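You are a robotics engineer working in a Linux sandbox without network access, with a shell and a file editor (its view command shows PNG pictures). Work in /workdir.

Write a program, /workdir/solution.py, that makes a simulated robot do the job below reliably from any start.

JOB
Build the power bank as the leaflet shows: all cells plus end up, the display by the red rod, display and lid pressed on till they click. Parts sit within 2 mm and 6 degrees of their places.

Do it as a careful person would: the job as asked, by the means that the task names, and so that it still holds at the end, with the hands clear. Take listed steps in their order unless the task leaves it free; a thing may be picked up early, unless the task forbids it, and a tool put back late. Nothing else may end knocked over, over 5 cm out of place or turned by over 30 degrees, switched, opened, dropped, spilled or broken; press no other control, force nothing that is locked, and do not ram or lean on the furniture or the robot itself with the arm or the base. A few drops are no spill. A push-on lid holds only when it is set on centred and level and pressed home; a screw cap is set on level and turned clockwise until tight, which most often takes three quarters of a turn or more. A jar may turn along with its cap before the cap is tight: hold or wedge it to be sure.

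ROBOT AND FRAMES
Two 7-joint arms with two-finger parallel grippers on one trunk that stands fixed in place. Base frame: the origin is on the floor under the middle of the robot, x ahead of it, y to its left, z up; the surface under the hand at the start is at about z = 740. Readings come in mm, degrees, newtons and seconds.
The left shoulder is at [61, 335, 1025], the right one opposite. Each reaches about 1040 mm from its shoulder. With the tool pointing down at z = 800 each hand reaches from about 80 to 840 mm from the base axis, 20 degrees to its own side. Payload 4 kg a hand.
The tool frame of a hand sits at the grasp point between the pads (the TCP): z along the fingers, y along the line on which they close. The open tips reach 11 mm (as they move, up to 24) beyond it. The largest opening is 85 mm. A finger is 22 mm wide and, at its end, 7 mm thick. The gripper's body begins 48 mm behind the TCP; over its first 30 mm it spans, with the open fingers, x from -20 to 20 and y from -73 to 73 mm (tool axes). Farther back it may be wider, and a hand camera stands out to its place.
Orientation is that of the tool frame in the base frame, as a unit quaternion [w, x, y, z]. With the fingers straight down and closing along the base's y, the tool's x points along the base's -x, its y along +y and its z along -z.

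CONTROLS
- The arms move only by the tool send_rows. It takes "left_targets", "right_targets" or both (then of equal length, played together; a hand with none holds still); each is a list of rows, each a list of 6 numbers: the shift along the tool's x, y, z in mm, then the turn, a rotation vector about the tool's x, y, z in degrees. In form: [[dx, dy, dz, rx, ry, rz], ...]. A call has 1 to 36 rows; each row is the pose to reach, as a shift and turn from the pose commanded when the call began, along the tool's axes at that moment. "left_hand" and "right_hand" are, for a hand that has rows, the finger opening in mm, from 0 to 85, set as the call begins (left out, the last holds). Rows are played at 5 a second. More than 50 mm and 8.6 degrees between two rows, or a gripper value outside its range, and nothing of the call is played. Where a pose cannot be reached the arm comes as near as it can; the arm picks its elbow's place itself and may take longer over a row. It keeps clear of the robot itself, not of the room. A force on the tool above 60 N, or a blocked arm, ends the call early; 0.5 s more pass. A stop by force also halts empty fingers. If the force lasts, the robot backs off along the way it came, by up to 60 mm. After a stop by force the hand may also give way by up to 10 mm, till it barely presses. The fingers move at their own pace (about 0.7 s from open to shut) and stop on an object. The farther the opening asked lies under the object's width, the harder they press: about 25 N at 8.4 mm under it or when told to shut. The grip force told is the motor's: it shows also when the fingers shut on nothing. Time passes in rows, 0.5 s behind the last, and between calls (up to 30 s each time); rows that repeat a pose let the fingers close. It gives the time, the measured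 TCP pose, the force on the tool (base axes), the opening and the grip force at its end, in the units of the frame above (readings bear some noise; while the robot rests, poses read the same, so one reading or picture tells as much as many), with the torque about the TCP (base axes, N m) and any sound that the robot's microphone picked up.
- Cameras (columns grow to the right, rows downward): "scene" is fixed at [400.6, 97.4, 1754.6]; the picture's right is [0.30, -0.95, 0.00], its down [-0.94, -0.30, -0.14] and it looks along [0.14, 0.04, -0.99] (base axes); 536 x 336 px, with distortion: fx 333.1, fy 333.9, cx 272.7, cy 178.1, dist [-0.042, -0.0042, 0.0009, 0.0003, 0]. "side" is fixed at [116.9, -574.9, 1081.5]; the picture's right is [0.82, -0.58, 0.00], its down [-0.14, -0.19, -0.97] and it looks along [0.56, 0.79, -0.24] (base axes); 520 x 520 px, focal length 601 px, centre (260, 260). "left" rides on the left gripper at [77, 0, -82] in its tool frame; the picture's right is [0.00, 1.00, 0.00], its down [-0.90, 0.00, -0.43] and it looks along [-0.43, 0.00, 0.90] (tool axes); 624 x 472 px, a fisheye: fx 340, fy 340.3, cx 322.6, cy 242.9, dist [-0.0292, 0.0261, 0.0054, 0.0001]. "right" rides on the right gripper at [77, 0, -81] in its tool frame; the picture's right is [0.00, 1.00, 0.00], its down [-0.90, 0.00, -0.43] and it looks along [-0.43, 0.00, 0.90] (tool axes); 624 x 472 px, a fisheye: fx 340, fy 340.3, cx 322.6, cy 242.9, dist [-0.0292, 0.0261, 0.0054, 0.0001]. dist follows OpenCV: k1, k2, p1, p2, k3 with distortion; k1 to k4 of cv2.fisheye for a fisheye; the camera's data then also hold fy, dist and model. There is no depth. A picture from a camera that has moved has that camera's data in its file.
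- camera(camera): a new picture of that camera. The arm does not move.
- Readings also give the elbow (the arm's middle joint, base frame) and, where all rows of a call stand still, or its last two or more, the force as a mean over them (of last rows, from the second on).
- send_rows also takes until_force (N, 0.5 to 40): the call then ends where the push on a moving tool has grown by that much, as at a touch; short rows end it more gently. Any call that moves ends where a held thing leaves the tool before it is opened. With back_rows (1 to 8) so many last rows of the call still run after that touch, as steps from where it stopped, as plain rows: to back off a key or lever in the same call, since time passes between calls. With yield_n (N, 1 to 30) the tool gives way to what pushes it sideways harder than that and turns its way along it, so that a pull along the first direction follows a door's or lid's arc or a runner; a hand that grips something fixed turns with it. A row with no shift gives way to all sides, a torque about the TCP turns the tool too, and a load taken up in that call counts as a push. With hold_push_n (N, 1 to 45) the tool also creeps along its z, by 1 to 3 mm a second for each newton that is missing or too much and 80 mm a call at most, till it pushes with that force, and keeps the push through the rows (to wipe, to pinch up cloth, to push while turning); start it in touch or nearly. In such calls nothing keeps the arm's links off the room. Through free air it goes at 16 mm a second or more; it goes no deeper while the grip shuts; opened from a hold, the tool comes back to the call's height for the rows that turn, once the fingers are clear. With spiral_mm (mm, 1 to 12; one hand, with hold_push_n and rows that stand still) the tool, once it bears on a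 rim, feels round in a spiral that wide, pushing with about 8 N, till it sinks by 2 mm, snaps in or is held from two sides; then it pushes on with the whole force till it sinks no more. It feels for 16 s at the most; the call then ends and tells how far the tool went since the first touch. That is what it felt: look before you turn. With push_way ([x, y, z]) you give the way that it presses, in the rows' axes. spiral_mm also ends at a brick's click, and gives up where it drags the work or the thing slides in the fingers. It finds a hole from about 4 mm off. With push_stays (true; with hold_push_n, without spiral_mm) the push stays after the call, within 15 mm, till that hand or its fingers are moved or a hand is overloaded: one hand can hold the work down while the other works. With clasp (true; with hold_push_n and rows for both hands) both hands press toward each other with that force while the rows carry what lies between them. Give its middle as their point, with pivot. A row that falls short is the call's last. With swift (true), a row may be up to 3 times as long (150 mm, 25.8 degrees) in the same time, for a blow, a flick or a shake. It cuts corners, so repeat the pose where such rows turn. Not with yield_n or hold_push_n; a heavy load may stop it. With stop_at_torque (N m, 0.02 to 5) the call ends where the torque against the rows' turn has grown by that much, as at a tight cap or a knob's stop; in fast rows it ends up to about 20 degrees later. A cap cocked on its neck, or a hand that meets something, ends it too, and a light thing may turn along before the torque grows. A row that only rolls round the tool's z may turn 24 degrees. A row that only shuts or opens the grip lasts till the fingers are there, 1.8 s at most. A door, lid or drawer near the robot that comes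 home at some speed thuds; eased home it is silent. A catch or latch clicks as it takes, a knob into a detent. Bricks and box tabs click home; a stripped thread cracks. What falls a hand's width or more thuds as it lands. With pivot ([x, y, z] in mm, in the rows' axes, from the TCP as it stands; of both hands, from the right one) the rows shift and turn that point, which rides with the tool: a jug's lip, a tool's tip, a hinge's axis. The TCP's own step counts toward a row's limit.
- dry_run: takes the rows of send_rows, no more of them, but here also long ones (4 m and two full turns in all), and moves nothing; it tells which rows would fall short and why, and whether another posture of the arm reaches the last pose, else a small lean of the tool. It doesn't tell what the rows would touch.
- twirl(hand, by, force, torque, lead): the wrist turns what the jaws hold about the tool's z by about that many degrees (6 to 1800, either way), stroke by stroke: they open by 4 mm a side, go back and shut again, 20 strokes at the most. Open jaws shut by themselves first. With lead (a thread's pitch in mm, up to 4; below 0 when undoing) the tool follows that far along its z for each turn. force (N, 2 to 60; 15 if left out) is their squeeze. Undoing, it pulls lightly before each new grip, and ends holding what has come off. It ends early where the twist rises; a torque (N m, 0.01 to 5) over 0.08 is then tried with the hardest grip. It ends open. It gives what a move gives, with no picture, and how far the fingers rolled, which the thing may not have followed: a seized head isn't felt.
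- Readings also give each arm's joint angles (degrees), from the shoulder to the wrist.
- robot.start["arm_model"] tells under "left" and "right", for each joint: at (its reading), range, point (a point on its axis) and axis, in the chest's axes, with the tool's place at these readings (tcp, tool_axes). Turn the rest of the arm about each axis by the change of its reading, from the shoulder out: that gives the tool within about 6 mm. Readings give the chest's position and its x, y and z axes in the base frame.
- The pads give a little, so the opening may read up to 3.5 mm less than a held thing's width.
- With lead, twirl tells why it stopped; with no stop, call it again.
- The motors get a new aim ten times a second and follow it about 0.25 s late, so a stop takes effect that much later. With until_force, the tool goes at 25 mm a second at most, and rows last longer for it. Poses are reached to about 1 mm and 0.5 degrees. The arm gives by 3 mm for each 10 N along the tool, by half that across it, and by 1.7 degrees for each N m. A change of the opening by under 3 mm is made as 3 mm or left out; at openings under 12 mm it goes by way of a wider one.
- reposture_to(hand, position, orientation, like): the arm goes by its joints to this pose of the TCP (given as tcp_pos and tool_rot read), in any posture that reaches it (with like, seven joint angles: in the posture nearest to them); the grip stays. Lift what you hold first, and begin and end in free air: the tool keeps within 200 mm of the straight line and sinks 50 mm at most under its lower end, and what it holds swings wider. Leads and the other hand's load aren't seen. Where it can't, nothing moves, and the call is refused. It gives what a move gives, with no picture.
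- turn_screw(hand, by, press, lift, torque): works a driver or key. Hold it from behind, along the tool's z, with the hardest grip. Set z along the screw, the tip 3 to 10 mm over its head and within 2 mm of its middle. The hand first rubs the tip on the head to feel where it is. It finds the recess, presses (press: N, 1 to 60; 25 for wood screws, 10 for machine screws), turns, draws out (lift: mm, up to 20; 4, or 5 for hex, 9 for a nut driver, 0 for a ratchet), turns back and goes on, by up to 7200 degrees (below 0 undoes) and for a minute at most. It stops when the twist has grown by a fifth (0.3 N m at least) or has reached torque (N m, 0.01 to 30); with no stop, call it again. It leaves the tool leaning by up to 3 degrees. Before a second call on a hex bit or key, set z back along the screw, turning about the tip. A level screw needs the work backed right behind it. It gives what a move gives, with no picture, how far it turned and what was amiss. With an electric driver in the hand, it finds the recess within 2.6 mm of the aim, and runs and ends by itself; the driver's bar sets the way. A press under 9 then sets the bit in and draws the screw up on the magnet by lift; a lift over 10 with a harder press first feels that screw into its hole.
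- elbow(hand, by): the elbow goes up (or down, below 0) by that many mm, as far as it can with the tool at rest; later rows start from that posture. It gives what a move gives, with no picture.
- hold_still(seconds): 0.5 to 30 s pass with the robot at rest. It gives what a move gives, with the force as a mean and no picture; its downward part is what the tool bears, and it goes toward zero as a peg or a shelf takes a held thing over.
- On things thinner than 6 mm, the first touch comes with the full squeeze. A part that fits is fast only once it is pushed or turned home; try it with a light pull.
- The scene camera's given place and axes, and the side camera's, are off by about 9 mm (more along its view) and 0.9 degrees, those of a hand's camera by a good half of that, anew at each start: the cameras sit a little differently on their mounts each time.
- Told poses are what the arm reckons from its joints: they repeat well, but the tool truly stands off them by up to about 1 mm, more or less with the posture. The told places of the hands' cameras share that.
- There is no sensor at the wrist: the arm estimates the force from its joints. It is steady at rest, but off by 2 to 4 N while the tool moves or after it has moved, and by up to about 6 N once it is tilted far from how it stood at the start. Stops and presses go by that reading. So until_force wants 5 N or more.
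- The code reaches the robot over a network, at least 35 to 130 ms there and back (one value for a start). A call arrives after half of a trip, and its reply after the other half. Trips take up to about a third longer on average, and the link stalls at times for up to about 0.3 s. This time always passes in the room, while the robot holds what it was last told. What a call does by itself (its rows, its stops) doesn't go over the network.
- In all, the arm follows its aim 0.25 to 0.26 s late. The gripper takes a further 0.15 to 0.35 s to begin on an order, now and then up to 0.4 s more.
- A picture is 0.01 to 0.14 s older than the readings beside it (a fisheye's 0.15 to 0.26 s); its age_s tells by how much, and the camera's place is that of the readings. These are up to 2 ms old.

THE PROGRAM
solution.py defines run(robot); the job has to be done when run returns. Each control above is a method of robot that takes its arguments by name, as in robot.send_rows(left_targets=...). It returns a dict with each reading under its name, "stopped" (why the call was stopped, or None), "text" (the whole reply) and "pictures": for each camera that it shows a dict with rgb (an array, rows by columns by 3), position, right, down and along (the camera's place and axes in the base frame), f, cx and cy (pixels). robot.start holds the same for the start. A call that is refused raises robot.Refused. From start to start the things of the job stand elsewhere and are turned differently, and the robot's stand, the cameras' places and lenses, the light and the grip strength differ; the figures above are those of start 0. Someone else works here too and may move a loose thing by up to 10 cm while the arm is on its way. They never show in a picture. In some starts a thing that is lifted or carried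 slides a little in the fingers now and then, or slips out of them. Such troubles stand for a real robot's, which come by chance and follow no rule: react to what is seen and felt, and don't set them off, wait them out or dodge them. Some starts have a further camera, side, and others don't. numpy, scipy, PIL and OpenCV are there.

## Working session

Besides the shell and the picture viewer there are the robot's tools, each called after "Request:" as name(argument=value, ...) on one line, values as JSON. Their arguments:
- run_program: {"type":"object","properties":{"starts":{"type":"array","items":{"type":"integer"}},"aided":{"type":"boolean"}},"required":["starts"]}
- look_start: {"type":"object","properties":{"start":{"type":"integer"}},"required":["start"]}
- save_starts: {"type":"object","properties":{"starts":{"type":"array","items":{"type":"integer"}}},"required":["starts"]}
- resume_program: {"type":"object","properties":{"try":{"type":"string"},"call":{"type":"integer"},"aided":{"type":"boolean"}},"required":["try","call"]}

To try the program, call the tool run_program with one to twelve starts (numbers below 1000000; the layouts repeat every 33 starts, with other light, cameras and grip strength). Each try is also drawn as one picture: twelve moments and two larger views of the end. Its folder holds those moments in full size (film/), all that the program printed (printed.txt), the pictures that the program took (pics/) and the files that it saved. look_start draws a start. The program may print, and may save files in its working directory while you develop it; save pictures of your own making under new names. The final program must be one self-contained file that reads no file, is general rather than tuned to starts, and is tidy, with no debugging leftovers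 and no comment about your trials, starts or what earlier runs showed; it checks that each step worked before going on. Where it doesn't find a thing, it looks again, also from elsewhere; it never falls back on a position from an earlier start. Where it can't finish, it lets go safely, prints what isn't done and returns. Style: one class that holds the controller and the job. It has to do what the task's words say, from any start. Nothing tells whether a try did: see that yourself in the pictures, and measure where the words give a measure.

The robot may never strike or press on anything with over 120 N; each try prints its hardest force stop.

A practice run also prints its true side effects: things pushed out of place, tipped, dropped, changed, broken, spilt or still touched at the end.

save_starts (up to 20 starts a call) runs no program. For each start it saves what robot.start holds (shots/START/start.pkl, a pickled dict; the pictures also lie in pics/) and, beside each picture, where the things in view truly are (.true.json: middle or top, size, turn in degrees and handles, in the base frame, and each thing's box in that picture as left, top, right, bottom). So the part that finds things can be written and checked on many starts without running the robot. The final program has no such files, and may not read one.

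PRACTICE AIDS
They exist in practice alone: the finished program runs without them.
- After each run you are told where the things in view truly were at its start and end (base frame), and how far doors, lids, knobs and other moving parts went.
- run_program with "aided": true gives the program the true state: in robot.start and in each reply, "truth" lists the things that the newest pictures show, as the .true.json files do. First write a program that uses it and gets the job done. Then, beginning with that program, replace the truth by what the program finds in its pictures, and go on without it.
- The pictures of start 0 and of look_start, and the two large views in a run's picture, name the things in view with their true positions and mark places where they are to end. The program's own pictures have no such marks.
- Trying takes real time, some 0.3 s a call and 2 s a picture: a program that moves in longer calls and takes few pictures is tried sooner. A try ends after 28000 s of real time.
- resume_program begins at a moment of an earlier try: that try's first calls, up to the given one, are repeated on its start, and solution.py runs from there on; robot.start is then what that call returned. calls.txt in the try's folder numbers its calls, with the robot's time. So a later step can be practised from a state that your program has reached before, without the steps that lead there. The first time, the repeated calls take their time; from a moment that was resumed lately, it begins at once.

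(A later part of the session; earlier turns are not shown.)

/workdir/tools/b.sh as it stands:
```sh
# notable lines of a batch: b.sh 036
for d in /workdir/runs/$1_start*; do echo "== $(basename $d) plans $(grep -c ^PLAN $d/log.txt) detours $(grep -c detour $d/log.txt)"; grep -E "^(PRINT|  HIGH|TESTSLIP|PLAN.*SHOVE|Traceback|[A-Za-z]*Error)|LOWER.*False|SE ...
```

Request:
run_program(starts=[411,418,420,422,423,424,425,426,427,428,400,401])

```text
start 411: the program ran to its end; ended at 1893 s after 803 calls; force stops 0; side effects: pb cell on the floor; picture: runs/040_start411/film.png
truly, at the start (base frame, mm): green spring board middle [680.0, -135.0, 755.0], turned -90.0 degrees; tall grey cell holder middle [640.0, 295.0, 755.0], turned -90.0 degrees; purple cell middle [456.0, -99.0, 772.0], turned -106.0 degrees; purple cell middle [510.0, -135.0, 778.0], turned -90.0 degrees; purple cell middle [528.0, -201.0, 778.0], turned 105.0 degrees; purple cell middle [565.0, -80.0, 778.0], turned -90.0 degrees; purple cell middle [565.0, -135.0, 778.0], turned -90.0 degrees; purple cell middle [565.0, -190.0, 778.0], turned -90.0 degrees; white cell holder middle [580.0, 295.0, 752.0], turned -90.0 degrees; blue control board middle [674.0, 72.0, 753.0], turned -100.0 degrees; orange button middle [686.0, -39.0, 751.0], turned 42.0 degrees; aluminium sleeve middle [767.0, 366.0, 790.0], turned -48.0 degrees; charge display middle [752.0, -171.0, 750.0], turned 8.0 degrees; black port lid middle [518.0, 362.0, 750.0], turned -76.0 degrees; black end cap middle [570.0, 80.0, 795.0], turned -90.0 degrees; green job board middle [625.0, 80.0, 759.0], turned -90.0 degrees
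truly, at the end (base frame, mm): green spring board middle [570.0, 80.0, 763.0], turned -90.0 degrees; tall grey cell holder middle [570.0, 81.0, 772.0], turned -90.0 degrees; purple cell middle [570.0, 50.0, 798.0], turned -11.0 degrees; purple cell middle [196.0, 332.0, 9.0], turned -64.0 degrees; purple cell middle [570.0, 112.0, 798.0], turned 180.0 degrees; purple cell middle [571.0, 92.0, 798.0], turned 60.0 degrees; purple cell middle [570.0, 132.0, 798.0], turned 58.0 degrees; purple cell middle [570.0, 71.0, 798.0], turned 60.0 degrees; white cell holder middle [580.0, 295.0, 752.0], turned -90.0 degrees; blue control board middle [671.0, 73.0, 753.0], turned -99.0 degrees; orange button middle [686.0, -39.0, 751.0], turned 42.0 degrees; aluminium sleeve middle [767.0, 366.0, 790.0], turned -48.0 degrees; charge display middle [752.0, -171.0, 750.0], turned 8.0 degrees; black port lid middle [518.0, 362.0, 750.0], turned -76.0 degrees; white usb lead middle [487.0, 553.0, 742.0]; blue usb lead middle [563.0, 578.0, 742.0]
solution.py:1426: UserWarning: Gimbal lock detected. Setting third angle to zero since it is not possible to uniquely determine all angles.
  plan = self.choose(step)

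start 418: the program ran to its end; ended at 871 s after 495 calls; force stops 0; side effects: none; picture: runs/040_start418/film.png
truly, at the start (base frame, mm): green spring board middle [730.0, -135.0, 755.0], turned -90.0 degrees; tall grey cell holder middle [690.0, 295.0, 755.0], turned -90.0 degrees; purple cell middle [497.0, -38.0, 772.0], turned -2.0 degrees; purple cell middle [519.0, -158.0, 778.0], turned 48.0 degrees; purple cell middle [533.0, -211.0, 778.0], turned -126.0 degrees; purple cell middle [563.0, -101.0, 778.0], turned -80.0 degrees; purple cell middle [615.0, -135.0, 778.0], turned -90.0 degrees; purple cell middle [615.0, -190.0, 778.0], turned -90.0 degrees; white cell holder middle [630.0, 295.0, 752.0], turned -90.0 degrees; blue control board middle [695.0, 131.0, 753.0], turned 57.0 degrees; orange button middle [657.0, -111.0, 751.0], turned 85.0 degrees; aluminium sleeve middle [811.0, 355.0, 790.0], turned 19.0 degrees; charge display middle [783.0, -165.0, 750.0], turned -90.0 degrees; black port lid middle [516.0, 314.0, 751.0], turned -44.0 degrees; black end cap middle [620.0, 80.0, 795.0], turned -90.0 degrees; green job board middle [675.0, 80.0, 759.0], turned -90.0 degrees
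truly, at the end (base frame, mm): green spring board middle [620.0, 79.0, 763.0], turned -90.0 degrees; tall grey cell holder middle [620.0, 80.0, 771.0], turned -90.0 degrees; purple cell middle [621.0, 111.0, 798.0], turned 148.0 degrees; purple cell middle [620.0, 132.0, 798.0], turned -166.0 degrees; purple cell middle [621.0, 28.0, 798.0], turned 23.0 degrees; purple cell middle [620.0, 90.0, 798.0], turned 70.0 degrees; purple cell middle [621.0, 69.0, 798.0], turned 60.0 degrees; purple cell middle [621.0, 49.0, 798.0], turned 60.0 degrees; white cell holder middle [620.0, 80.0, 827.0], turned -90.0 degrees; blue control board middle [620.0, 80.0, 839.0], turned -90.0 degrees; orange button middle [620.0, 68.0, 844.0], turned 170.0 degrees; aluminium sleeve middle [620.0, 80.0, 801.0], turned 90.0 degrees; charge display middle [620.0, 38.0, 842.0], turned -90.0 degrees; black port lid middle [620.0, 80.0, 843.0], turned -90.0 degrees; white usb lead middle [537.0, 553.0, 742.0]; white wide usb plug middle [516.0, 647.0, 744.0], turned 0.0 degrees

start 420: the program ran to its end; ended at 889 s after 526 calls; force stops 0; side effects: none; picture: runs/040_start420/film.png
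truly, at the start (base frame, mm): green spring board middle [730.0, -85.0, 755.0], turned -90.0 degrees; tall grey cell holder middle [703.0, 301.0, 755.0], turned 81.0 degrees; purple cell middle [521.0, -9.0, 778.0], turned 113.0 degrees; purple cell middle [536.0, -59.0, 778.0], turned 136.0 degrees; purple cell middle [572.0, -163.0, 778.0], turned -33.0 degrees; purple cell middle [615.0, -30.0, 778.0], turned -90.0 degrees; purple cell middle [615.0, -85.0, 778.0], turned -90.0 degrees; purple cell middle [615.0, -140.0, 778.0], turned -90.0 degrees; white cell holder middle [630.0, 345.0, 752.0], turned -90.0 degrees; blue control board middle [670.0, -53.0, 760.0], turned 95.0 degrees; orange button middle [793.0, 11.0, 751.0], turned -98.0 degrees; aluminium sleeve middle [760.0, 345.0, 790.0], turned -90.0 degrees; charge display middle [817.0, -119.0, 750.0], turned -10.0 degrees; black port lid middle [561.0, 339.0, 750.0], turned -102.0 degrees; black end cap middle [620.0, 130.0, 795.0], turned -90.0 degrees; green job board middle [675.0, 130.0, 759.0], turned -90.0 degrees
truly, at the end (base frame, mm): green spring board middle [620.0, 130.0, 763.0], turned -90.0 degrees; tall grey cell holder middle [620.0, 130.0, 771.0], turned -90.0 degrees; purple cell middle [621.0, 161.0, 798.0], turned -97.0 degrees; purple cell middle [620.0, 182.0, 798.0], turned -74.0 degrees; purple cell middle [621.0, 77.0, 798.0], turned 57.0 degrees; purple cell middle [621.0, 119.0, 798.0], turned 57.0 degrees; purple cell middle [621.0, 140.0, 798.0], turned 60.0 degrees; purple cell middle [621.0, 99.0, 798.0], turned -15.0 degrees; white cell holder middle [620.0, 130.0, 827.0], turned -90.0 degrees; blue control board middle [620.0, 130.0, 839.0], turned -90.0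 degrees; orange button middle [620.0, 118.0, 844.0], turned 34.0 degrees; aluminium sleeve middle [620.0, 130.0, 801.0], turned -90.0 degrees; charge display middle [620.0, 88.0, 842.0], turned -90.0 degrees; black port lid middle [620.0, 130.0, 843.0], turned -90.0 degrees; white usb lead middle [537.0, 603.0, 742.0]; blue usb lead middle [613.0, 628.0, 742.0]

start 422: the program ran to its end; ended at 816 s after 470 calls; force stops 0; side effects: none; picture: runs/040_start422/film.png
truly, at the start (base frame, mm): green spring board middle [730.0, -35.0, 755.0], turned -90.0 degrees; tall grey cell holder middle [690.0, 395.0, 755.0], turned -90.0 degrees; purple cell middle [498.0, -44.0, 772.0], turned 12.0 degrees; purple cell middle [551.0, -55.0, 778.0], turned -150.0 degrees; purple cell middle [560.0, -90.0, 778.0], turned -90.0 degrees; purple cell middle [615.0, 20.0, 778.0], turned -90.0 degrees; purple cell middle [615.0, -35.0, 778.0], turned -90.0 degrees; purple cell middle [615.0, -90.0, 778.0], turned -90.0 degrees; white cell holder middle [630.0, 395.0, 752.0], turned -90.0 degrees; blue control board middle [724.0, -166.0, 751.0], turned 175.0 degrees; orange button middle [662.0, 152.0, 751.0], turned -45.0 degrees; aluminium sleeve middle [783.0, 486.0, 790.0], turned -85.0 degrees; charge display middle [792.0, -77.0, 750.0], turned -21.0 degrees; black port lid middle [532.0, 441.0, 750.0], turned 83.0 degrees; black end cap middle [620.0, 180.0, 795.0], turned -90.0 degrees; green job board middle [675.0, 180.0, 759.0], turned -90.0 degrees
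truly, at the end (base frame, mm): green spring board middle [620.0, 180.0, 763.0], turned -90.0 degrees; tall grey cell holder middle [620.0, 180.0, 771.0], turned -90.0 degrees; purple cell middle [621.0, 191.0, 798.0], turned 165.0 degrees; purple cell middle [620.0, 232.0, 798.0], turned 0.0 degrees; purple cell middle [620.0, 170.0, 798.0], turned -15.0 degrees; purple cell middle [620.0, 211.0, 798.0], turned 60.0 degrees; purple cell middle [621.0, 149.0, 798.0], turned 60.0 degrees; purple cell middle [620.0, 129.0, 798.0], turned 60.0 degrees; white cell holder middle [620.0, 180.0, 827.0], turned -90.0 degrees; blue control board middle [620.0, 180.0, 839.0], turned -90.0 degrees; orange button middle [621.0, 168.0, 844.0], turned 19.0 degrees; aluminium sleeve middle [620.0, 180.0, 801.0], turned 90.0 degrees; charge display middle [620.0, 138.0, 842.0], turned -90.0 degrees; black port lid middle [620.0, 180.0, 843.0], turned -90.0 degrees; white usb lead middle [537.0, 653.0, 742.0]; black end cap middle [620.0, 180.0, 795.0], turned -90.0 degrees

start 423: the program ran to its end; ended at 1056 s after 578 calls; force stops 0; side effects: none; picture: runs/040_start423/film.png
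truly, at the start (base frame, mm): green spring board middle [680.0, -35.0, 755.0], turned -90.0 degrees; tall grey cell holder middle [682.0, 399.0, 755.0], turned 50.0 degrees; purple cell middle [544.0, 80.0, 778.0], turned 11.0 degrees; purple cell middle [510.0, -35.0, 778.0], turned -90.0 degrees; purple cell middle [527.0, -135.0, 778.0], turned 70.0 degrees; purple cell middle [565.0, 20.0, 778.0], turned -90.0 degrees; purple cell middle [565.0, -35.0, 778.0], turned -90.0 degrees; purple cell middle [559.0, -68.0, 778.0], turned 72.0 degrees; white cell holder middle [580.0, 395.0, 752.0], turned -90.0 degrees; blue control board middle [708.0, 120.0, 753.0], turned 72.0 degrees; orange button middle [704.0, 176.0, 751.0], turned 51.0 degrees; aluminium sleeve middle [708.0, 277.0, 790.0], turned -2.0 degrees; charge display middle [733.0, -65.0, 750.0], turned -90.0 degrees; black port lid middle [491.0, 447.0, 750.0], turned -79.0 degrees; black end cap middle [570.0, 180.0, 795.0], turned -90.0 degrees; green job board middle [625.0, 180.0, 759.0], turned -90.0 degrees
truly, at the end (base frame, mm): green spring board middle [570.0, 180.0, 763.0], turned -90.0 degrees; tall grey cell holder middle [570.0, 180.0, 771.0], turned -90.0 degrees; purple cell middle [571.0, 232.0, 798.0], turned 85.0 degrees; purple cell middle [570.0, 212.0, 798.0], turned -15.0 degrees; purple cell middle [570.0, 170.0, 798.0], turned -141.0 degrees; purple cell middle [571.0, 191.0, 798.0], turned 60.0 degrees; purple cell middle [570.0, 128.0, 798.0], turned 124.0 degrees; purple cell middle [570.0, 150.0, 798.0], turned -140.0 degrees; white cell holder middle [570.0, 180.0, 827.0], turned -90.0 degrees; blue control board middle [570.0, 180.0, 839.0], turned -90.0 degrees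; orange button middle [570.0, 168.0, 844.0], turned -159.0 degrees; aluminium sleeve middle [570.0, 180.0, 801.0], turned 90.0 degrees; charge display middle [570.0, 138.0, 842.0], turned -91.0 degrees; black port lid middle [570.0, 180.0, 843.0], turned -90.0 degrees; white usb lead middle [487.0, 653.0, 742.0]; black end cap middle [570.0, 180.0, 795.0], turned -90.0 degrees
solution.py:1426: UserWarning: Gimbal lock detected. Setting third angle to zero since it is not possible to uniquely determine all angles.
  plan = self.choose(step)

start 424: the program ran to its end; ended at 789 s after 449 calls; force stops 0; side effects: none; picture: runs/040_start424/film.png
truly, at the start (base frame, mm): green spring board middle [730.0, -35.0, 755.0], turned -90.0 degrees; tall grey cell holder middle [746.0, 312.0, 755.0], turned 31.0 degrees; purple cell middle [520.0, -2.0, 778.0], turned -173.0 degrees; purple cell middle [560.0, -35.0, 778.0], turned -90.0 degrees; purple cell middle [560.0, -90.0, 778.0], turned -90.0 degrees; purple cell middle [615.0, 20.0, 778.0], turned -90.0 degrees; purple cell middle [615.0, -35.0, 778.0], turned -90.0 degrees; purple cell middle [615.0, -90.0, 778.0], turned -90.0 degrees; white cell holder middle [630.0, 395.0, 752.0], turned -90.0 degrees; blue control board middle [684.0, -150.0, 753.0], turned 170.0 degrees; orange button middle [782.0, -143.0, 751.0], turned 134.0 degrees; aluminium sleeve middle [685.0, 497.0, 790.0], turned 1.0 degrees; charge display middle [790.0, -105.0, 750.0], turned 11.0 degrees; black port lid middle [529.0, 425.0, 750.0], turned 108.0 degrees; black end cap middle [620.0, 180.0, 795.0], turned -90.0 degrees; green job board middle [675.0, 180.0, 759.0], turned -90.0 degrees
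truly, at the end (base frame, mm): green spring board middle [620.0, 180.0, 763.0], turned -90.0 degrees; tall grey cell holder middle [620.0, 180.0, 771.0], turned 90.0 degrees; purple cell middle [621.0, 150.0, 798.0], turned -23.0 degrees; purple cell middle [621.0, 212.0, 798.0], turned 135.0 degrees; purple cell middle [621.0, 191.0, 798.0], turned -15.0 degrees; purple cell middle [621.0, 232.0, 798.0], turned 60.0 degrees; purple cell middle [620.0, 129.0, 798.0], turned 60.0 degrees; purple cell middle [620.0, 170.0, 798.0], turned 60.0 degrees; white cell holder middle [620.0, 180.0, 827.0], turned 90.0 degrees; blue control board middle [620.0, 180.0, 839.0], turned -90.0 degrees; orange button middle [620.0, 168.0, 844.0], turned 144.0 degrees; aluminium sleeve middle [620.0, 180.0, 801.0], turned 90.0 degrees; charge display middle [620.0, 138.0, 842.0], turned -90.0 degrees; black port lid middle [620.0, 180.0, 843.0], turned -90.0 degrees; white usb lead middle [537.0, 653.0, 742.0]; black end cap middle [620.0, 180.0, 795.0], turned -90.0 degrees

start 425: the program ran to its end; ended at 970 s after 564 calls; force stops 0; side effects: none; picture: runs/040_start425/film.png
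truly, at the start (base frame, mm): green spring board middle [730.0, -35.0, 755.0], turned -90.0 degrees; tall grey cell holder middle [702.0, 309.0, 755.0], turned 88.0 degrees; purple cell middle [472.0, 112.0, 749.0], turned 84.0 degrees; purple cell middle [533.0, -18.0, 778.0], turned -121.0 degrees; purple cell middle [476.0, -91.0, 772.0], turned -117.0 degrees; purple cell middle [615.0, 20.0, 778.0], turned -90.0 degrees; purple cell middle [601.0, -58.0, 778.0], turned -5.0 degrees; purple cell middle [615.0, -90.0, 778.0], turned -90.0 degrees; white cell holder middle [630.0, 395.0, 752.0], turned -90.0 degrees; blue control board middle [674.0, 95.0, 753.0], turned -79.0 degrees; orange button middle [765.0, 116.0, 751.0], turned 45.0 degrees; aluminium sleeve middle [791.0, 460.0, 790.0], turned 29.0 degrees; charge display middle [738.0, -133.0, 750.0], turned 85.0 degrees; black port lid middle [534.0, 443.0, 750.0], turned -50.0 degrees; black end cap middle [620.0, 180.0, 795.0], turned -90.0 degrees; green job board middle [675.0, 180.0, 759.0], turned -90.0 degrees
truly, at the end (base frame, mm): green spring board middle [621.0, 181.0, 763.0], turned -90.0 degrees; tall grey cell holder middle [620.0, 181.0, 771.0], turned -90.0 degrees; purple cell middle [620.0, 129.0, 798.0], turned 124.0 degrees; purple cell middle [620.0, 150.0, 798.0], turned 29.0 degrees; purple cell middle [620.0, 191.0, 798.0], turned 33.0 degrees; purple cell middle [620.0, 233.0, 798.0], turned 60.0 degrees; purple cell middle [620.0, 170.0, 798.0], turned 145.0 degrees; purple cell middle [620.0, 212.0, 798.0], turned 60.0 degrees; white cell holder middle [620.0, 181.0, 827.0], turned -90.0 degrees; blue control board middle [621.0, 181.0, 839.0], turned -90.0 degrees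; orange button middle [620.0, 168.0, 844.0], turned -151.0 degrees; aluminium sleeve middle [621.0, 180.0, 801.0], turned 90.0 degrees; charge display middle [621.0, 139.0, 842.0], turned -90.0 degrees; black port lid middle [620.0, 180.0, 843.0], turned -90.0 degrees; white usb lead middle [537.0, 653.0, 742.0]; black end cap middle [620.0, 180.0, 795.0], turned -90.0 degrees
solution.py:1426: UserWarning: Gimbal lock detected. Setting third angle to zero since it is not possible to uniquely determine all angles.
  plan = self.choose(step)

start 426: the program ran to its end; ended at 754 s after 446 calls; force stops 0; side effects: none; picture: runs/040_start426/film.png
truly, at the start (base frame, mm): green spring board middle [680.0, -85.0, 755.0], turned -90.0 degrees; tall grey cell holder middle [754.0, 360.0, 755.0], turned -91.0 degrees; purple cell middle [483.0, -52.0, 778.0], turned -78.0 degrees; purple cell middle [510.0, -85.0, 778.0], turned -90.0 degrees; purple cell middle [528.0, -167.0, 778.0], turned 96.0 degrees; purple cell middle [565.0, -30.0, 778.0], turned -90.0 degrees; purple cell middle [565.0, -85.0, 778.0], turned -90.0 degrees; purple cell middle [565.0, -140.0, 778.0], turned -90.0 degrees; white cell holder middle [580.0, 345.0, 752.0], turned -90.0 degrees; blue control board middle [760.0, -162.0, 753.0], turned 92.0 degrees; orange button middle [650.0, 112.0, 751.0], turned 42.0 degrees; aluminium sleeve middle [662.0, 412.0, 790.0], turned 124.0 degrees; charge display middle [733.0, -115.0, 750.0], turned -90.0 degrees; black port lid middle [497.0, 413.0, 750.0], turned -54.0 degrees; black end cap middle [570.0, 130.0, 795.0], turned -90.0 degrees; green job board middle [625.0, 130.0, 759.0], turned -90.0 degrees
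truly, at the end (base frame, mm): green spring board middle [570.0, 130.0, 763.0], turned -90.0 degrees; tall grey cell holder middle [571.0, 131.0, 771.0], turned 90.0 degrees; purple cell middle [571.0, 120.0, 798.0], turned 72.0 degrees; purple cell middle [570.0, 161.0, 798.0], turned 60.0 degrees; purple cell middle [571.0, 78.0, 798.0], turned -113.0 degrees; purple cell middle [571.0, 141.0, 798.0], turned 60.0 degrees; purple cell middle [570.0, 183.0, 798.0], turned 135.0 degrees; purple cell middle [571.0, 99.0, 798.0], turned -15.0 degrees; white cell holder middle [570.0, 131.0, 827.0], turned -90.0 degrees; blue control board middle [570.0, 130.0, 839.0], turned -90.0 degrees; orange button middle [570.0, 118.0, 844.0], turned 118.0 degrees; aluminium sleeve middle [570.0, 130.0, 801.0], turned 90.0 degrees; charge display middle [570.0, 88.0, 842.0], turned -90.0 degrees; black port lid middle [570.0, 130.0, 843.0], turned -90.0 degrees; white usb lead middle [487.0, 603.0, 742.0]; white wide usb plug middle [466.0, 698.0, 744.0], turned 0.0 degrees

start 427: the program ran to its end; ended at 804 s after 483 calls; force stops 0; side effects: none; picture: runs/040_start427/film.png
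truly, at the start (base frame, mm): green spring board middle [730.0, -35.0, 755.0], turned -90.0 degrees; tall grey cell holder middle [690.0, 395.0, 755.0], turned -90.0 degrees; purple cell middle [525.0, 32.0, 778.0], turned 103.0 degrees; purple cell middle [560.0, -35.0, 778.0], turned -90.0 degrees; purple cell middle [560.0, -90.0, 778.0], turned -90.0 degrees; purple cell middle [615.0, 20.0, 778.0], turned -90.0 degrees; purple cell middle [615.0, -35.0, 778.0], turned -90.0 degrees; purple cell middle [615.0, -90.0, 778.0], turned -90.0 degrees; white cell holder middle [630.0, 395.0, 752.0], turned -90.0 degrees; blue control board middle [671.0, 109.0, 753.0], turned 82.0 degrees; orange button middle [737.0, 239.0, 751.0], turned 108.0 degrees; aluminium sleeve middle [779.0, 452.0, 790.0], turned 106.0 degrees; charge display middle [783.0, -65.0, 750.0], turned -90.0 degrees; black port lid middle [533.0, 433.0, 750.0], turned 152.0 degrees; black end cap middle [620.0, 180.0, 795.0], turned -90.0 degrees; green job board middle [675.0, 180.0, 759.0], turned -90.0 degrees
truly, at the end (base frame, mm): green spring board middle [620.0, 180.0, 763.0], turned -90.0 degrees; tall grey cell holder middle [620.0, 180.0, 771.0], turned -90.0 degrees; purple cell middle [620.0, 212.0, 798.0], turned -107.0 degrees; purple cell middle [620.0, 149.0, 798.0], turned 60.0 degrees; purple cell middle [620.0, 190.0, 798.0], turned 135.0 degrees; purple cell middle [620.0, 170.0, 798.0], turned 60.0 degrees; purple cell middle [620.0, 232.0, 798.0], turned 60.0 degrees; purple cell middle [620.0, 128.0, 798.0], turned 60.0 degrees; white cell holder middle [620.0, 180.0, 827.0], turned -90.0 degrees; blue control board middle [620.0, 180.0, 839.0], turned -90.0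 degrees; orange button middle [620.0, 168.0, 844.0], turned -103.0 degrees; aluminium sleeve middle [620.0, 180.0, 801.0], turned -90.0 degrees; charge display middle [620.0, 138.0, 842.0], turned -90.0 degrees; black port lid middle [620.0, 180.0, 843.0], turned -90.0 degrees; white usb lead middle [537.0, 653.0, 742.0]; black end cap middle [620.0, 180.0, 795.0], turned -90.0 degrees

start 428: the program ran to its end; ended at 978 s after 542 calls; force stops 0; side effects: none; picture: runs/040_start428/film.png
truly, at the start (base frame, mm): green spring board middle [680.0, 15.0, 755.0], turned -90.0 degrees; tall grey cell holder middle [737.0, 436.0, 755.0], turned -101.0 degrees; purple cell middle [416.0, 104.0, 749.0], turned 89.0 degrees; purple cell middle [429.0, -48.0, 772.0], turned -107.0 degrees; purple cell middle [510.0, -40.0, 778.0], turned -90.0 degrees; purple cell middle [565.0, 70.0, 778.0], turned -90.0 degrees; purple cell middle [565.0, 15.0, 778.0], turned -90.0 degrees; purple cell middle [565.0, -40.0, 778.0], turned -90.0 degrees; white cell holder middle [641.0, 317.0, 752.0], turned -71.0 degrees; blue control board middle [670.0, 144.0, 753.0], turned -156.0 degrees; orange button middle [718.0, -121.0, 746.0], turned 4.0 degrees; aluminium sleeve middle [679.0, 548.0, 790.0], turned -176.0 degrees; charge display middle [733.0, -15.0, 750.0], turned -90.0 degrees; black port lid middle [465.0, 528.0, 751.0], turned -48.0 degrees; black end cap middle [570.0, 230.0, 795.0], turned -90.0 degrees; green job board middle [625.0, 230.0, 759.0], turned -90.0 degrees
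truly, at the end (base frame, mm): green spring board middle [571.0, 230.0, 763.0], turned -90.0 degrees; tall grey cell holder middle [570.0, 231.0, 771.0], turned 90.0 degrees; purple cell middle [570.0, 179.0, 798.0], turned 169.0 degrees; purple cell middle [570.0, 241.0, 798.0], turned 43.0 degrees; purple cell middle [570.0, 283.0, 798.0], turned -15.0 degrees; purple cell middle [570.0, 261.0, 798.0], turned 60.0 degrees; purple cell middle [570.0, 220.0, 798.0], turned 60.0 degrees; purple cell middle [570.0, 200.0, 798.0], turned 60.0 degrees; white cell holder middle [570.0, 231.0, 827.0], turned 90.0 degrees; blue control board middle [570.0, 230.0, 839.0], turned -90.0 degrees; orange button middle [571.0, 218.0, 844.0], turned 170.0 degrees; aluminium sleeve middle [570.0, 231.0, 801.0], turned -90.0 degrees; charge display middle [570.0, 188.0, 842.0], turned -90.0 degrees; black port lid middle [570.0, 230.0, 843.0], turned -89.0 degrees; black end cap middle [570.0, 230.0, 795.0], turned -90.0 degrees; white usb lead middle [487.0, 703.0, 742.0]
solution.py:1426: UserWarning: Gimbal lock detected. Setting third angle to zero since it is not possible to uniquely determine all angles.
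  plan = self.choose(step)

start 400: the program ran to its end; ended at 813 s after 481 calls; force stops 0; side effects: none; picture: runs/040_start400/film.png
truly, at the start (base frame, mm): green spring board middle [680.0, 15.0, 755.0], turned -90.0 degrees; tall grey cell holder middle [640.0, 445.0, 755.0], turned -90.0 degrees; purple cell middle [430.0, 61.0, 749.0], turned 92.0 degrees; purple cell middle [533.0, 32.0, 778.0], turned -6.0 degrees; purple cell middle [541.0, -93.0, 778.0], turned -104.0 degrees; purple cell middle [565.0, 70.0, 778.0], turned -90.0 degrees; purple cell middle [565.0, 15.0, 778.0], turned -90.0 degrees; purple cell middle [565.0, -40.0, 778.0], turned -90.0 degrees; white cell holder middle [580.0, 445.0, 752.0], turned -90.0 degrees; blue control board middle [701.0, 195.0, 753.0], turned 87.0 degrees; orange button middle [640.0, 210.0, 751.0], turned -103.0 degrees; aluminium sleeve middle [729.0, 430.0, 790.0], turned 116.0 degrees; charge display middle [733.0, -15.0, 750.0], turned -90.0 degrees; black port lid middle [475.0, 510.0, 750.0], turned -21.0 degrees; black end cap middle [570.0, 230.0, 795.0], turned -90.0 degrees; green job board middle [625.0, 230.0, 759.0], turned -90.0 degrees
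truly, at the end (base frame, mm): green spring board middle [570.0, 231.0, 763.0], turned -90.0 degrees; tall grey cell holder middle [570.0, 230.0, 771.0], turned -90.0 degrees; purple cell middle [570.0, 178.0, 798.0], turned -49.0 degrees; purple cell middle [570.0, 220.0, 798.0], turned 145.0 degrees; purple cell middle [570.0, 199.0, 798.0], turned 46.0 degrees; purple cell middle [570.0, 282.0, 798.0], turned -90.0 degrees; purple cell middle [570.0, 240.0, 798.0], turned 60.0 degrees; purple cell middle [570.0, 261.0, 798.0], turned 60.0 degrees; white cell holder middle [570.0, 230.0, 827.0], turned -90.0 degrees; blue control board middle [570.0, 230.0, 839.0], turned -90.0 degrees; orange button middle [570.0, 218.0, 844.0], turned -29.0 degrees; aluminium sleeve middle [570.0, 230.0, 801.0], turned 90.0 degrees; charge display middle [570.0, 188.0, 842.0], turned -91.0 degrees; black port lid middle [570.0, 230.0, 843.0], turned -90.0 degrees; black end cap middle [570.0, 230.0, 795.0], turned -90.0 degrees; white usb lead middle [487.0, 703.0, 742.0]
solution.py:1426: UserWarning: Gimbal lock detected. Setting third angle to zero since it is not possible to uniquely determine all angles.
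  plan = self.choose(step)

start 401: the program ran to its end; ended at 2215 s after 935 calls; force stops 0; side effects: none; picture: runs/040_start401/film.png
truly, at the start (base frame, mm): green spring board middle [730.0, -35.0, 755.0], turned -90.0 degrees; tall grey cell holder middle [690.0, 395.0, 755.0], turned -90.0 degrees; purple cell middle [505.0, 10.0, 772.0], turned -25.0 degrees; purple cell middle [560.0, -35.0, 778.0], turned -90.0 degrees; purple cell middle [581.0, -156.0, 778.0], turned 157.0 degrees; purple cell middle [615.0, 20.0, 778.0], turned -90.0 degrees; purple cell middle [615.0, -35.0, 778.0], turned -90.0 degrees; purple cell middle [615.0, -90.0, 778.0], turned -90.0 degrees; white cell holder middle [623.0, 449.0, 752.0], turned 89.0 degrees; blue control board middle [703.0, -180.0, 751.0], turned -42.0 degrees; orange button middle [739.0, 156.0, 751.0], turned 5.0 degrees; aluminium sleeve middle [736.0, 381.0, 790.0], turned -96.0 degrees; charge display middle [783.0, -65.0, 750.0], turned -90.0 degrees; black port lid middle [526.0, 420.0, 750.0], turned 105.0 degrees; black end cap middle [620.0, 180.0, 795.0], turned -90.0 degrees; green job board middle [675.0, 180.0, 759.0], turned -90.0 degrees
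truly, at the end (base frame, mm): green spring board middle [620.0, 180.0, 763.0], turned -90.0 degrees; tall grey cell holder middle [620.0, 180.0, 772.0], turned -90.0 degrees; purple cell middle [620.0, 233.0, 798.0], turned 125.0 degrees; purple cell middle [620.0, 170.0, 798.0], turned 60.0 degrees; purple cell middle [620.0, 149.0, 798.0], turned 104.0 degrees; purple cell middle [625.0, 8.0, 781.0], turned -86.0 degrees; purple cell middle [619.0, 191.0, 798.0], turned -15.0 degrees; purple cell middle [620.0, 211.0, 798.0], turned 58.0 degrees; white cell holder middle [623.0, 449.0, 752.0], turned 89.0 degrees; blue control board middle [685.0, 360.0, 753.0], turned 45.0 degrees; orange button middle [739.0, 156.0, 751.0], turned 5.0 degrees; aluminium sleeve middle [755.0, 277.0, 790.0], turned -90.0 degrees; charge display middle [783.0, -65.0, 750.0], turned -90.0 degrees; black port lid middle [526.0, 420.0, 750.0], turned 105.0 degrees; white usb lead middle [537.0, 653.0, 742.0]; black end cap middle [620.0, 180.0, 795.0], turned -90.0 degrees
solution.py:1426: UserWarning: Gimbal lock detected. Setting third angle to zero since it is not possible to uniquely determine all angles.
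  plan = self.choose(step)
```

```bash
cd /workdir; bash tools/b.sh 040 150 22
```

```text
== 040_start400 plans 17 detours 3
      1   LOWER sleeve ((1.0), 0, 0) False
== 040_start401 plans 25 detours 13
      1   REVIEW grey holder False [-214.83   68.99  -10.9     0.01   -0.05   -0.02] sc 0.81 st 0.03
      3 PRINT Setback: the cell slipped out of the fingers
      1 PRINT Setback: there is no way to take the cell
      1 PRINT Setback: the fingers missed the cell
      1   REVIEW cell False [ 353.3    78.3     1.22 -154.02   83.82  159.3 ] sc 0.41 st 0.10
      1   REVIEW cell False [338.23  61.62  -7.36  48.13  89.99   0.26] sc 0.44 st 0.10
      1   REVIEW cell False [-188.86   72.97   11.64  -44.52   89.98    0.45] sc 0.46 st 0.11
      1   REVIEW cell False [-56.06  17.63  -1.4  102.79  90.     1.  ] sc 0.40 st 0.04
      1   REVIEW cell False [ -4.63 -10.14  -1.49 -59.18  89.99  -0.9 ] sc 0.48 st 0.04
      1   REVIEW cell False [ 147.81   -7.29   15.87 -155.98   73.99 -175.14] sc 0.63 st 0.02
      2 PRINT Setback: the fingers met something above the cell
      1 PRINT Not fitted: cell
      1 PRINT Not fitted: white holder
      1 PRINT Not fitted: control board
      1 PRINT Not fitted: display
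      1 PRINT Not fitted: button
      1 PRINT Not fitted: sleeve
      1 PRINT Not fitted: lid
== 040_start411 plans 26 detours 11
      1 PRINT Setback: the cell slipped out of the fingers
      1   mv l call 153 t 272 [136.75 -58.77 115.27  77.89] e [-0.27  0.16 -0.2 ]    F [-0.5, 0.7, -0.7] o 9.9 thud, thud load None
      1 PRINT Setback: the cell slipped out of the fingers
      1   REVIEW cell False [  82.93  -81.42   -1.49 -176.15   89.95    0.17] sc 0.81 st 0.01
      1   REVIEW cell False [ 90.86 -82.87 -10.51   0.     0.08   0.19] sc 0.59 st 0.00
      1   REVIEW cell False [ -1.62 108.45  -1.32 168.76  89.88 179.09] sc 0.42 st 0.11
      1   REVIEW cell False [ 22.41 100.23   3.04 168.    74.36  -0.93] sc 0.51 st 0.11
      1   REVIEW cell False [ 67.29  92.07   3.09 -11.04  90.   179.08] sc 0.48 st 0.10
      4 PRINT Setback: the fingers missed the cell
      1 PRINT Not fitted: cell
      1 PRINT Not fitted: white holder
      1 PRINT Not fitted: control board
      1 PRINT Not fitted: display
      1 PRINT Not fitted: button
      1 PRINT Not fitted: sleeve
      1 PRINT Not fitted: lid
== 040_start418 plans 17 detours 1
      1   REVIEW control board False [-51.11  74.8  -10.93 147.05   0.22   0.02] sc 0.79 st 0.03
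      1 PRINT Setback: the lid slipped out of the fingers
== 040_start420 plans 18 detours 2
      1   REVIEW button False [119.45 172.8  -10.5   -0.     0.     0.01] sc 0.73 st 0.01
      1 PRINT Setback: the button slipped out of the fingers
== 040_start422 plans 17 detours 2
== 040_start423 plans 20 detours 4
      2 PRINT Setback: the cell slipped out of the fingers
== 040_start424 plans 15 detours 1
== 040_start425 plans 19 detours 5
      1   LOWER sleeve ((1.0), 0, 0) False
      1   LOWER sleeve ((-1.0), 0, 0) False
      1   LOWER sleeve ((-1.0), 1.2, 0) False
      1   LOWER sleeve ((-1.0), -1.2, 0) False
== 040_start426 plans 15 detours 1
== 040_start427 plans 16 detours 2
      1   LOWER sleeve ((1.0), 0, 0) False
== 040_start428 plans 20 detours 6
      1   REVIEW cell False [-147.44  135.53   -1.49 -179.65   89.99   -0.13] sc 0.72 st 0.03
      1   LOWER sleeve ((1.0), 0, 0) False
      1   FELT lid False
```

```bash
cd /workdir/runs; for r in 040_start425 040_start400 040_start427 040_start428; do echo "=== $r"; awk '/^PLAN 12/{f=1} /^PLAN 13/{f=0} f' $r/log.txt | grep -E "HAND|fit jig|LOWER|load \[|PLAN" | sed -E 's/call [0-9]+ t [0-9]+//; s/ +/ /g' | cut -c1-190 | tail -n +3 | head -${N:-60} | grep -v " 15 F" ; N=14; done
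```

```text
=== 040_start425
 HAND sleeve [ 0.62 0.03 1.43 -0.01 0.04 -0.03] 
 fit jig sc 0.93 n 28 pose [-0.05 -0.27 0.02 0.04 0.01 0. ] d [-0.05 -0.27 0.02 0. 0.01 0.04]
 mv l [ 6.57 -0.47 180.74 179.95] e [-0.24 -0.1 -0.18] 9 F [-0.8, -0.3, -0.9] o 28.8 load [ 0.48 -0.59 93.12 -0.14 -0.16 -0.16]
 mv l [ 5.87 0.33 162.44 -179.94] e [ 20.19 0.79 -73.59] 6 STOP F [-1.5, -0.7, 0.5] o 28.8 load [-0.24 0.47 74.82 -0.08 -0.15 0.01]
 HAND sleeve [-0.02 0.04 -0.16 0.02 0. 0. ] 
 mv l [ 6.27 0.03 161.34 -179.9 ] e [ 20.14 0.47 -74.89] 8 STOP F [-1.5, 0.8, -1.6] o 28.8 load [ 0.14 0.7 73.56 -0.12 -0.15 0.36]
 HAND sleeve [-0.12 0.04 -0.05 0.03 0.1 -0. ] 
 LOWER sleeve (np.float64(1.0), 0, 0) False
 mv l [ 6.61 -55.27 197.54 -179.7 ] e [ 0.12 -0.17 -1.54] F [1.1, 1.0, -1.7] o 28.8 load [ -0.13 -56.02 109.75 0.32 0.27 -0.54]
 HAND sleeve [ 0.39 0.03 0.29 0.03 -0.26 -0.02] 
 fit jig sc 0.93 n 113 pose [ 0.14 -0.23 -0.01 0.07 -0. 0. ] d [ 0.14 -0.23 -0.01 0. -0. 0.07]
 mv l [ 6.67 -0.27 180.54 -179.55] e [-0.16 0.04 -0.1 ] 9 F [-0.1, 0.0, -1.7] o 28.8 load [ 0.3 -0.24 93.04 0.32 0.02 -0.01]
 mv l [ 6.37 0.13 110.94 -179.53] e [ 6.65 0.44 -24.05] 6 STOP F [-0.2, -0.9, 0.3] o 28.8 load [-0. 0.41 23.44 0.3 0.02 0.15]
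 HAND sleeve [-0.07 0.04 -0.13 0.05 0.03 -0.01] 
 mv l [ 6.87 -0.07 110.74 -179.49] e [ 6.75 0.16 -26.26] 8 STOP F [-0.8, 0.0, -0.5] o 28.8 load [ 0.06 0.62 23.14 0.25 0.29 0.44]
 HAND sleeve [-0.07 0.03 -0.06 0.03 0.05 -0. ] 
 LOWER sleeve (np.float64(-1.0), 0, 0) False
 HAND sleeve [ 0.12 0.03 0.1 0.01 -0.06 -0.01] 
 fit jig sc 0.91 n 119 pose [-0.49 -0.13 0.01 0.03 0. 0. ] d [-0.49 -0.13 0.01 0. 0. 0.03]
 mv l [ 7.17 -0.27 179.94 179.98] e [-0.27 -0.1 0.61] 9 F [-0.5, 0.3, -2.0] o 28.8 load [ 0.67 -0.79 92.36 -0.05 0.1 -0.38]
 mv l [ 6.67 0.03 162.34 -180. ] e [ 20.33 0.06 -73.48] 6 STOP F [-0.8, 1.1, -0.3] o 28.8 load [ 0.66 -0.25 74.73 -0.07 -0.22 -0.22]
 HAND sleeve [-0.12 0.04 -0.18 0.05 0.04 -0. ] 
 mv l [ 6.57 0.23 162.34 -180. ] e [ 21.04 0.16 -75.68] 8 STOP F [-1.0, 0.7, -0.4] o 28.8 load [ 0.44 -0. 74.54 -0.07 -0.18 -0.17]
 HAND sleeve [-0.09 0.03 -0.03 0.02 0.07 0.01] 
 LOWER sleeve (np.float64(-1.0), 1.2, 0) False
 HAND sleeve [ 0.2 0.03 0.24 0.01 -0.11 0. ] 
 fit jig sc 0.94 n 116 pose [-0.31 -0.03 0. 0.01 0. -0. ] d [-0.31 -0.03 0. -0. 0. 0.01]
 mv l [ 4.97 -0.67 180.34 -179.81] e [-0.18 -0.61 0.19] 9 F [-0.9, 0.3, -3.1] o 28.8 load [-1.79 -0.58 92.8 0.07 0.26 0.04]
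 mv l [ 4.67 0.13 162.34 -179.97] e [ 20.13 -0.05 -73.56] 6 STOP F [-0.3, -0.3, -2.9] o 28.8 load [-1.23 0.33 74.74 -0.1 -0.3 0.1 ]
 HAND sleeve [ 0.22 0.04 -0.19 0.06 -0.24 -0.05] 
 mv l [ 3.66 0.43 158.94 -179.84] e [ 21.25 0.13 -72.15] 8 STOP F [0.5, 0.3, -3.4] o 28.8 load [-2.01 0.18 71.15 0.06 -0.54 -0.14]
 HAND sleeve [ 1.75 0.02 0.02 0.05 -1.47 -0.07] 
 LOWER sleeve (np.float64(-1.0), -1.2, 0) False
 mv l [ 8.72 54.53 196.64 -179.79] e [-1.4 -0.57 -1.34] F [-1.3, -0.4, -2.2] o 28.8 load [ 1.17 54.92 109.12 -0.07 0.37 0.31]
 HAND sleeve [ 0.5 0.04 0.46 0.04 -0.35 -0.01] 
 fit jig sc 0.75 n 25 pose [-0.27 0.06 0.01 -0.05 -0. -0. ] d [-0.27 0.06 0.01 -0. -0. -0.05]
 mv l [ 7.16 1.63 180.04 -179.84] e [-0.4 0.26 -0.09] 9 F [-0.7, -0.1, -0.6] o 28.8 load [ 0.11 1.57 92.97 -0.04 0.02 0.02]
 mv l [ 6.96 1.23 86.74 -179.84] e [ 0.14 -0.14 -1.18] 6 F [-2.2, 1.5, 1.4] o 28.8 load [ 0.16 1.17 -0.34 -0.04 -0.14 0.02]
 LOWER sleeve (np.float64(1.0), 0, 1.2) True
 fit jig sc 0.88 n 252 pose [-0.17 0.09 -0.04 0.01 0. 0.01] d [-0.17 0.09 -0.04 0.01 0. 0.01]
=== 040_start400
 HAND sleeve [ 0.01 -0.18 -0.37 -0.06 0.05 -0.04] 
 fit jig sc 0.95 n 190 pose [-0.02 -0.05 -0.06 -0.03 -0. 0. ] d [-0.02 -0.05 -0.06 0. -0. -0.03]
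 mv l [ -0.65 0.35 180.25 -179.82] e [-0.11 0.51 0.55] 9 F [-1.3, -1.9, 0.6] o 28.8 load [ 0.05 0.28 92.4 0.04 0.03 -0.12]
 mv l [ -0.45 0.65 110.35 -179.98] e [ -0.36 1.03 -24.05] 6 STOP F [-0.5, -0.6, 0.7] o 28.8 load [ 0.25 0.58 22.5 -0.12 0.03 -0.12]
 HAND sleeve [-0.15 0.15 0.05 0.12 -0. 0.04] 
 mv l [ -0.65 0.35 109.25 -179.82] e [ -0. 0.66 -25.5 ] 8 STOP F [-1.4, -0.4, 0.1] o 28.8 load [-0.1 0.44 21.45 0.08 0.03 0. ]
 HAND sleeve [ 0.08 0.02 0.05 0.01 -0.06 0.01] 
 LOWER sleeve (np.float64(1.0), 0, 0) False
 HAND sleeve [ 0.11 -0.02 0.05 -0. -0.15 -0.03] 
 fit jig sc 0.92 n 84 pose [ 0.59 -0.27 -0.03 0.07 0. 0. ] d [ 0.59 -0.27 -0.03 0. 0. 0.07]
 mv l [ 0.56 -0.94 180.35 -179.82] e [-0.43 -0.6 0.31] 9 F [0.4, -0.8, 0.9] o 28.8 load [ 1.3 -0.86 92.66 0.06 -0.18 0.01]
 mv l [ 0.36 -0.55 87.45 -179.82] e [-0.23 -0.19 -1.29] 6 F [0.0, -1.8, 2.5] o 28.8 load [ 0.73 -0.34 -0.25 0.06 0.06 0.09]
 LOWER sleeve (np.float64(-1.0), 0, 0) True
=== 040_start427
 HAND sleeve [ 2.46 -0.42 1.62 -0.31 -1.43 0.25] 
 mv l [ -0.21 100.08 104.42 -179.8 ] e [-0.16 -0.08 -0.52] F [-0.9, 1.4, 1.4] o 28.9 load [ 0.51 99.56 20.02 0.23 -0.23 -0.25]
 mv l [ -0.61 99.58 83.62 -179.8 ] e [ 0.22 -0.58 0.29] 9 F [-1.1, 0.0, 0.9] o 28.9 load [ 0.11 99.06 -0.78 0.23 -0.23 -0.25]
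 mv l [ -1.01 100.28 75.42 -179.88] e [ 0.68 0.11 -2.5 ] 6 F [-1.0, 1.8, 5.1] o 28.9 load [ 0.19 99.76 -8.98 0.15 -0.55 -0.25]
PLAN 12 sleeve call 415 ('sleeve', 'left', (0, 0, 0, 0), 0, 'cost 0.0', 'direct') 0s
 HAND sleeve [ 2.19 0.08 0.18 0.22 -1.35 -0.02] 
 HAND sleeve [ 0.06 0.09 0.26 -0.09 -0.06 0.21] 
 fit jig sc 0.89 n 79 pose [ 0.13 -0.17 -0.03 0. -0. 0. ] d [ 0.13 -0.17 -0.03 0. -0. 0. ]
 mv l [ -0.36 -0.12 179.42 -179.96] e [-0.18 0.02 0.59] 9 F [-0.9, 0.3, 1.3] o 29.2 load [ 0.09 -0.32 92.38 0.23 0.13 -0.12]
 mv l [ -0.36 -0.02 165.42 -179.96] e [ 1.8 -0.06 -79.89] 6 STOP F [-1.3, -0.6, 2.5] o 29.2 load [ 0.71 0.15 78.39 0.23 -0.27 0.12]
 HAND sleeve [ 0.01 0.08 -0.3 0.17 0.01 -0.22] 
 mv l [ -0.86 0.48 163.32 -179.96] e [ 2.25 0.01 -79.97] 8 STOP F [-1.6, -1.7, 0.1] o 28.9 load [ 0.59 0.85 75.99 0.01 -0.5 0.38]
 HAND sleeve [-0.41 -0.1 -0.51 -0.13 0.12 -0.09] 
=== 040_start428
 mv l [ -0.44 54.92 195.95 179.96] e [ 0.11 -0.14 -1.49] F [0.3, 0.4, -0.9] o 28.9 load [ 0.01 54.91 109.68 -0.2 -0.09 0.04]
 HAND sleeve [-1.56 0.52 0.67 0.37 1.01 0.02] 
 fit jig sc 0.93 n 192 pose [-0.44 -0.38 0.09 -0.06 0. -0. ] d [-0.44 -0.38 0.09 -0. 0. -0.06]
 mv l [ -1.03 -0.08 178.15 -179.96] e [0.32 0.19 0.54] 9 F [-1.0, -0.4, 0.6] o 28.9 load [-0.31 -0.17 92.54 -0.11 -0.29 0.01]
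 mv l [ -0.33 0.32 160.05 179.96] e [ -2.26 0.68 -75.82] 6 STOP F [0.2, -0.2, 1.4] o 28.9 load [ 0.15 0.23 74.44 -0.19 -0.13 0.01]
 HAND sleeve [-0.05 0.29 -0.06 0.1 0.05 -0.01] 
 mv l [ -0.23 0.42 159.55 179.96] e [ -2.49 0.79 -77.76] 8 STOP F [-1.1, -0.2, -0.8] o 28.9 load [ 0.43 0.61 73.89 -0.21 -0.24 0.11]
 HAND sleeve [-0.25 -0.27 -0.01 -0.23 0.24 0.02] 
 LOWER sleeve (np.float64(1.0), 0, 0) False
 HAND sleeve [-0.08 0.09 0.19 0.08 0.06 -0.03] 
 fit jig sc 0.88 n 90 pose [ 0.11 -0.23 -0.02 0.13 -0. 0. ] d [ 0.11 -0.23 -0.02 0. -0. 0.13]
 mv l [ -0.32 -0.48 178.35 -179.39] e [ 0.03 -0.17 0.11] 9 F [-1.0, 0.4, 0.5] o 28.9 load [-0.11 -0.35 92.87 0.43 0.14 0.03]
 mv l [ -0.63 0.22 84.75 -179.39] e [ 0.3 0.53 -0.8 ] 6 F [-0.6, -0.8, 2.3] o 28.9 load [-0.41 0.35 -0.73 0.43 0.14 0.03]
```

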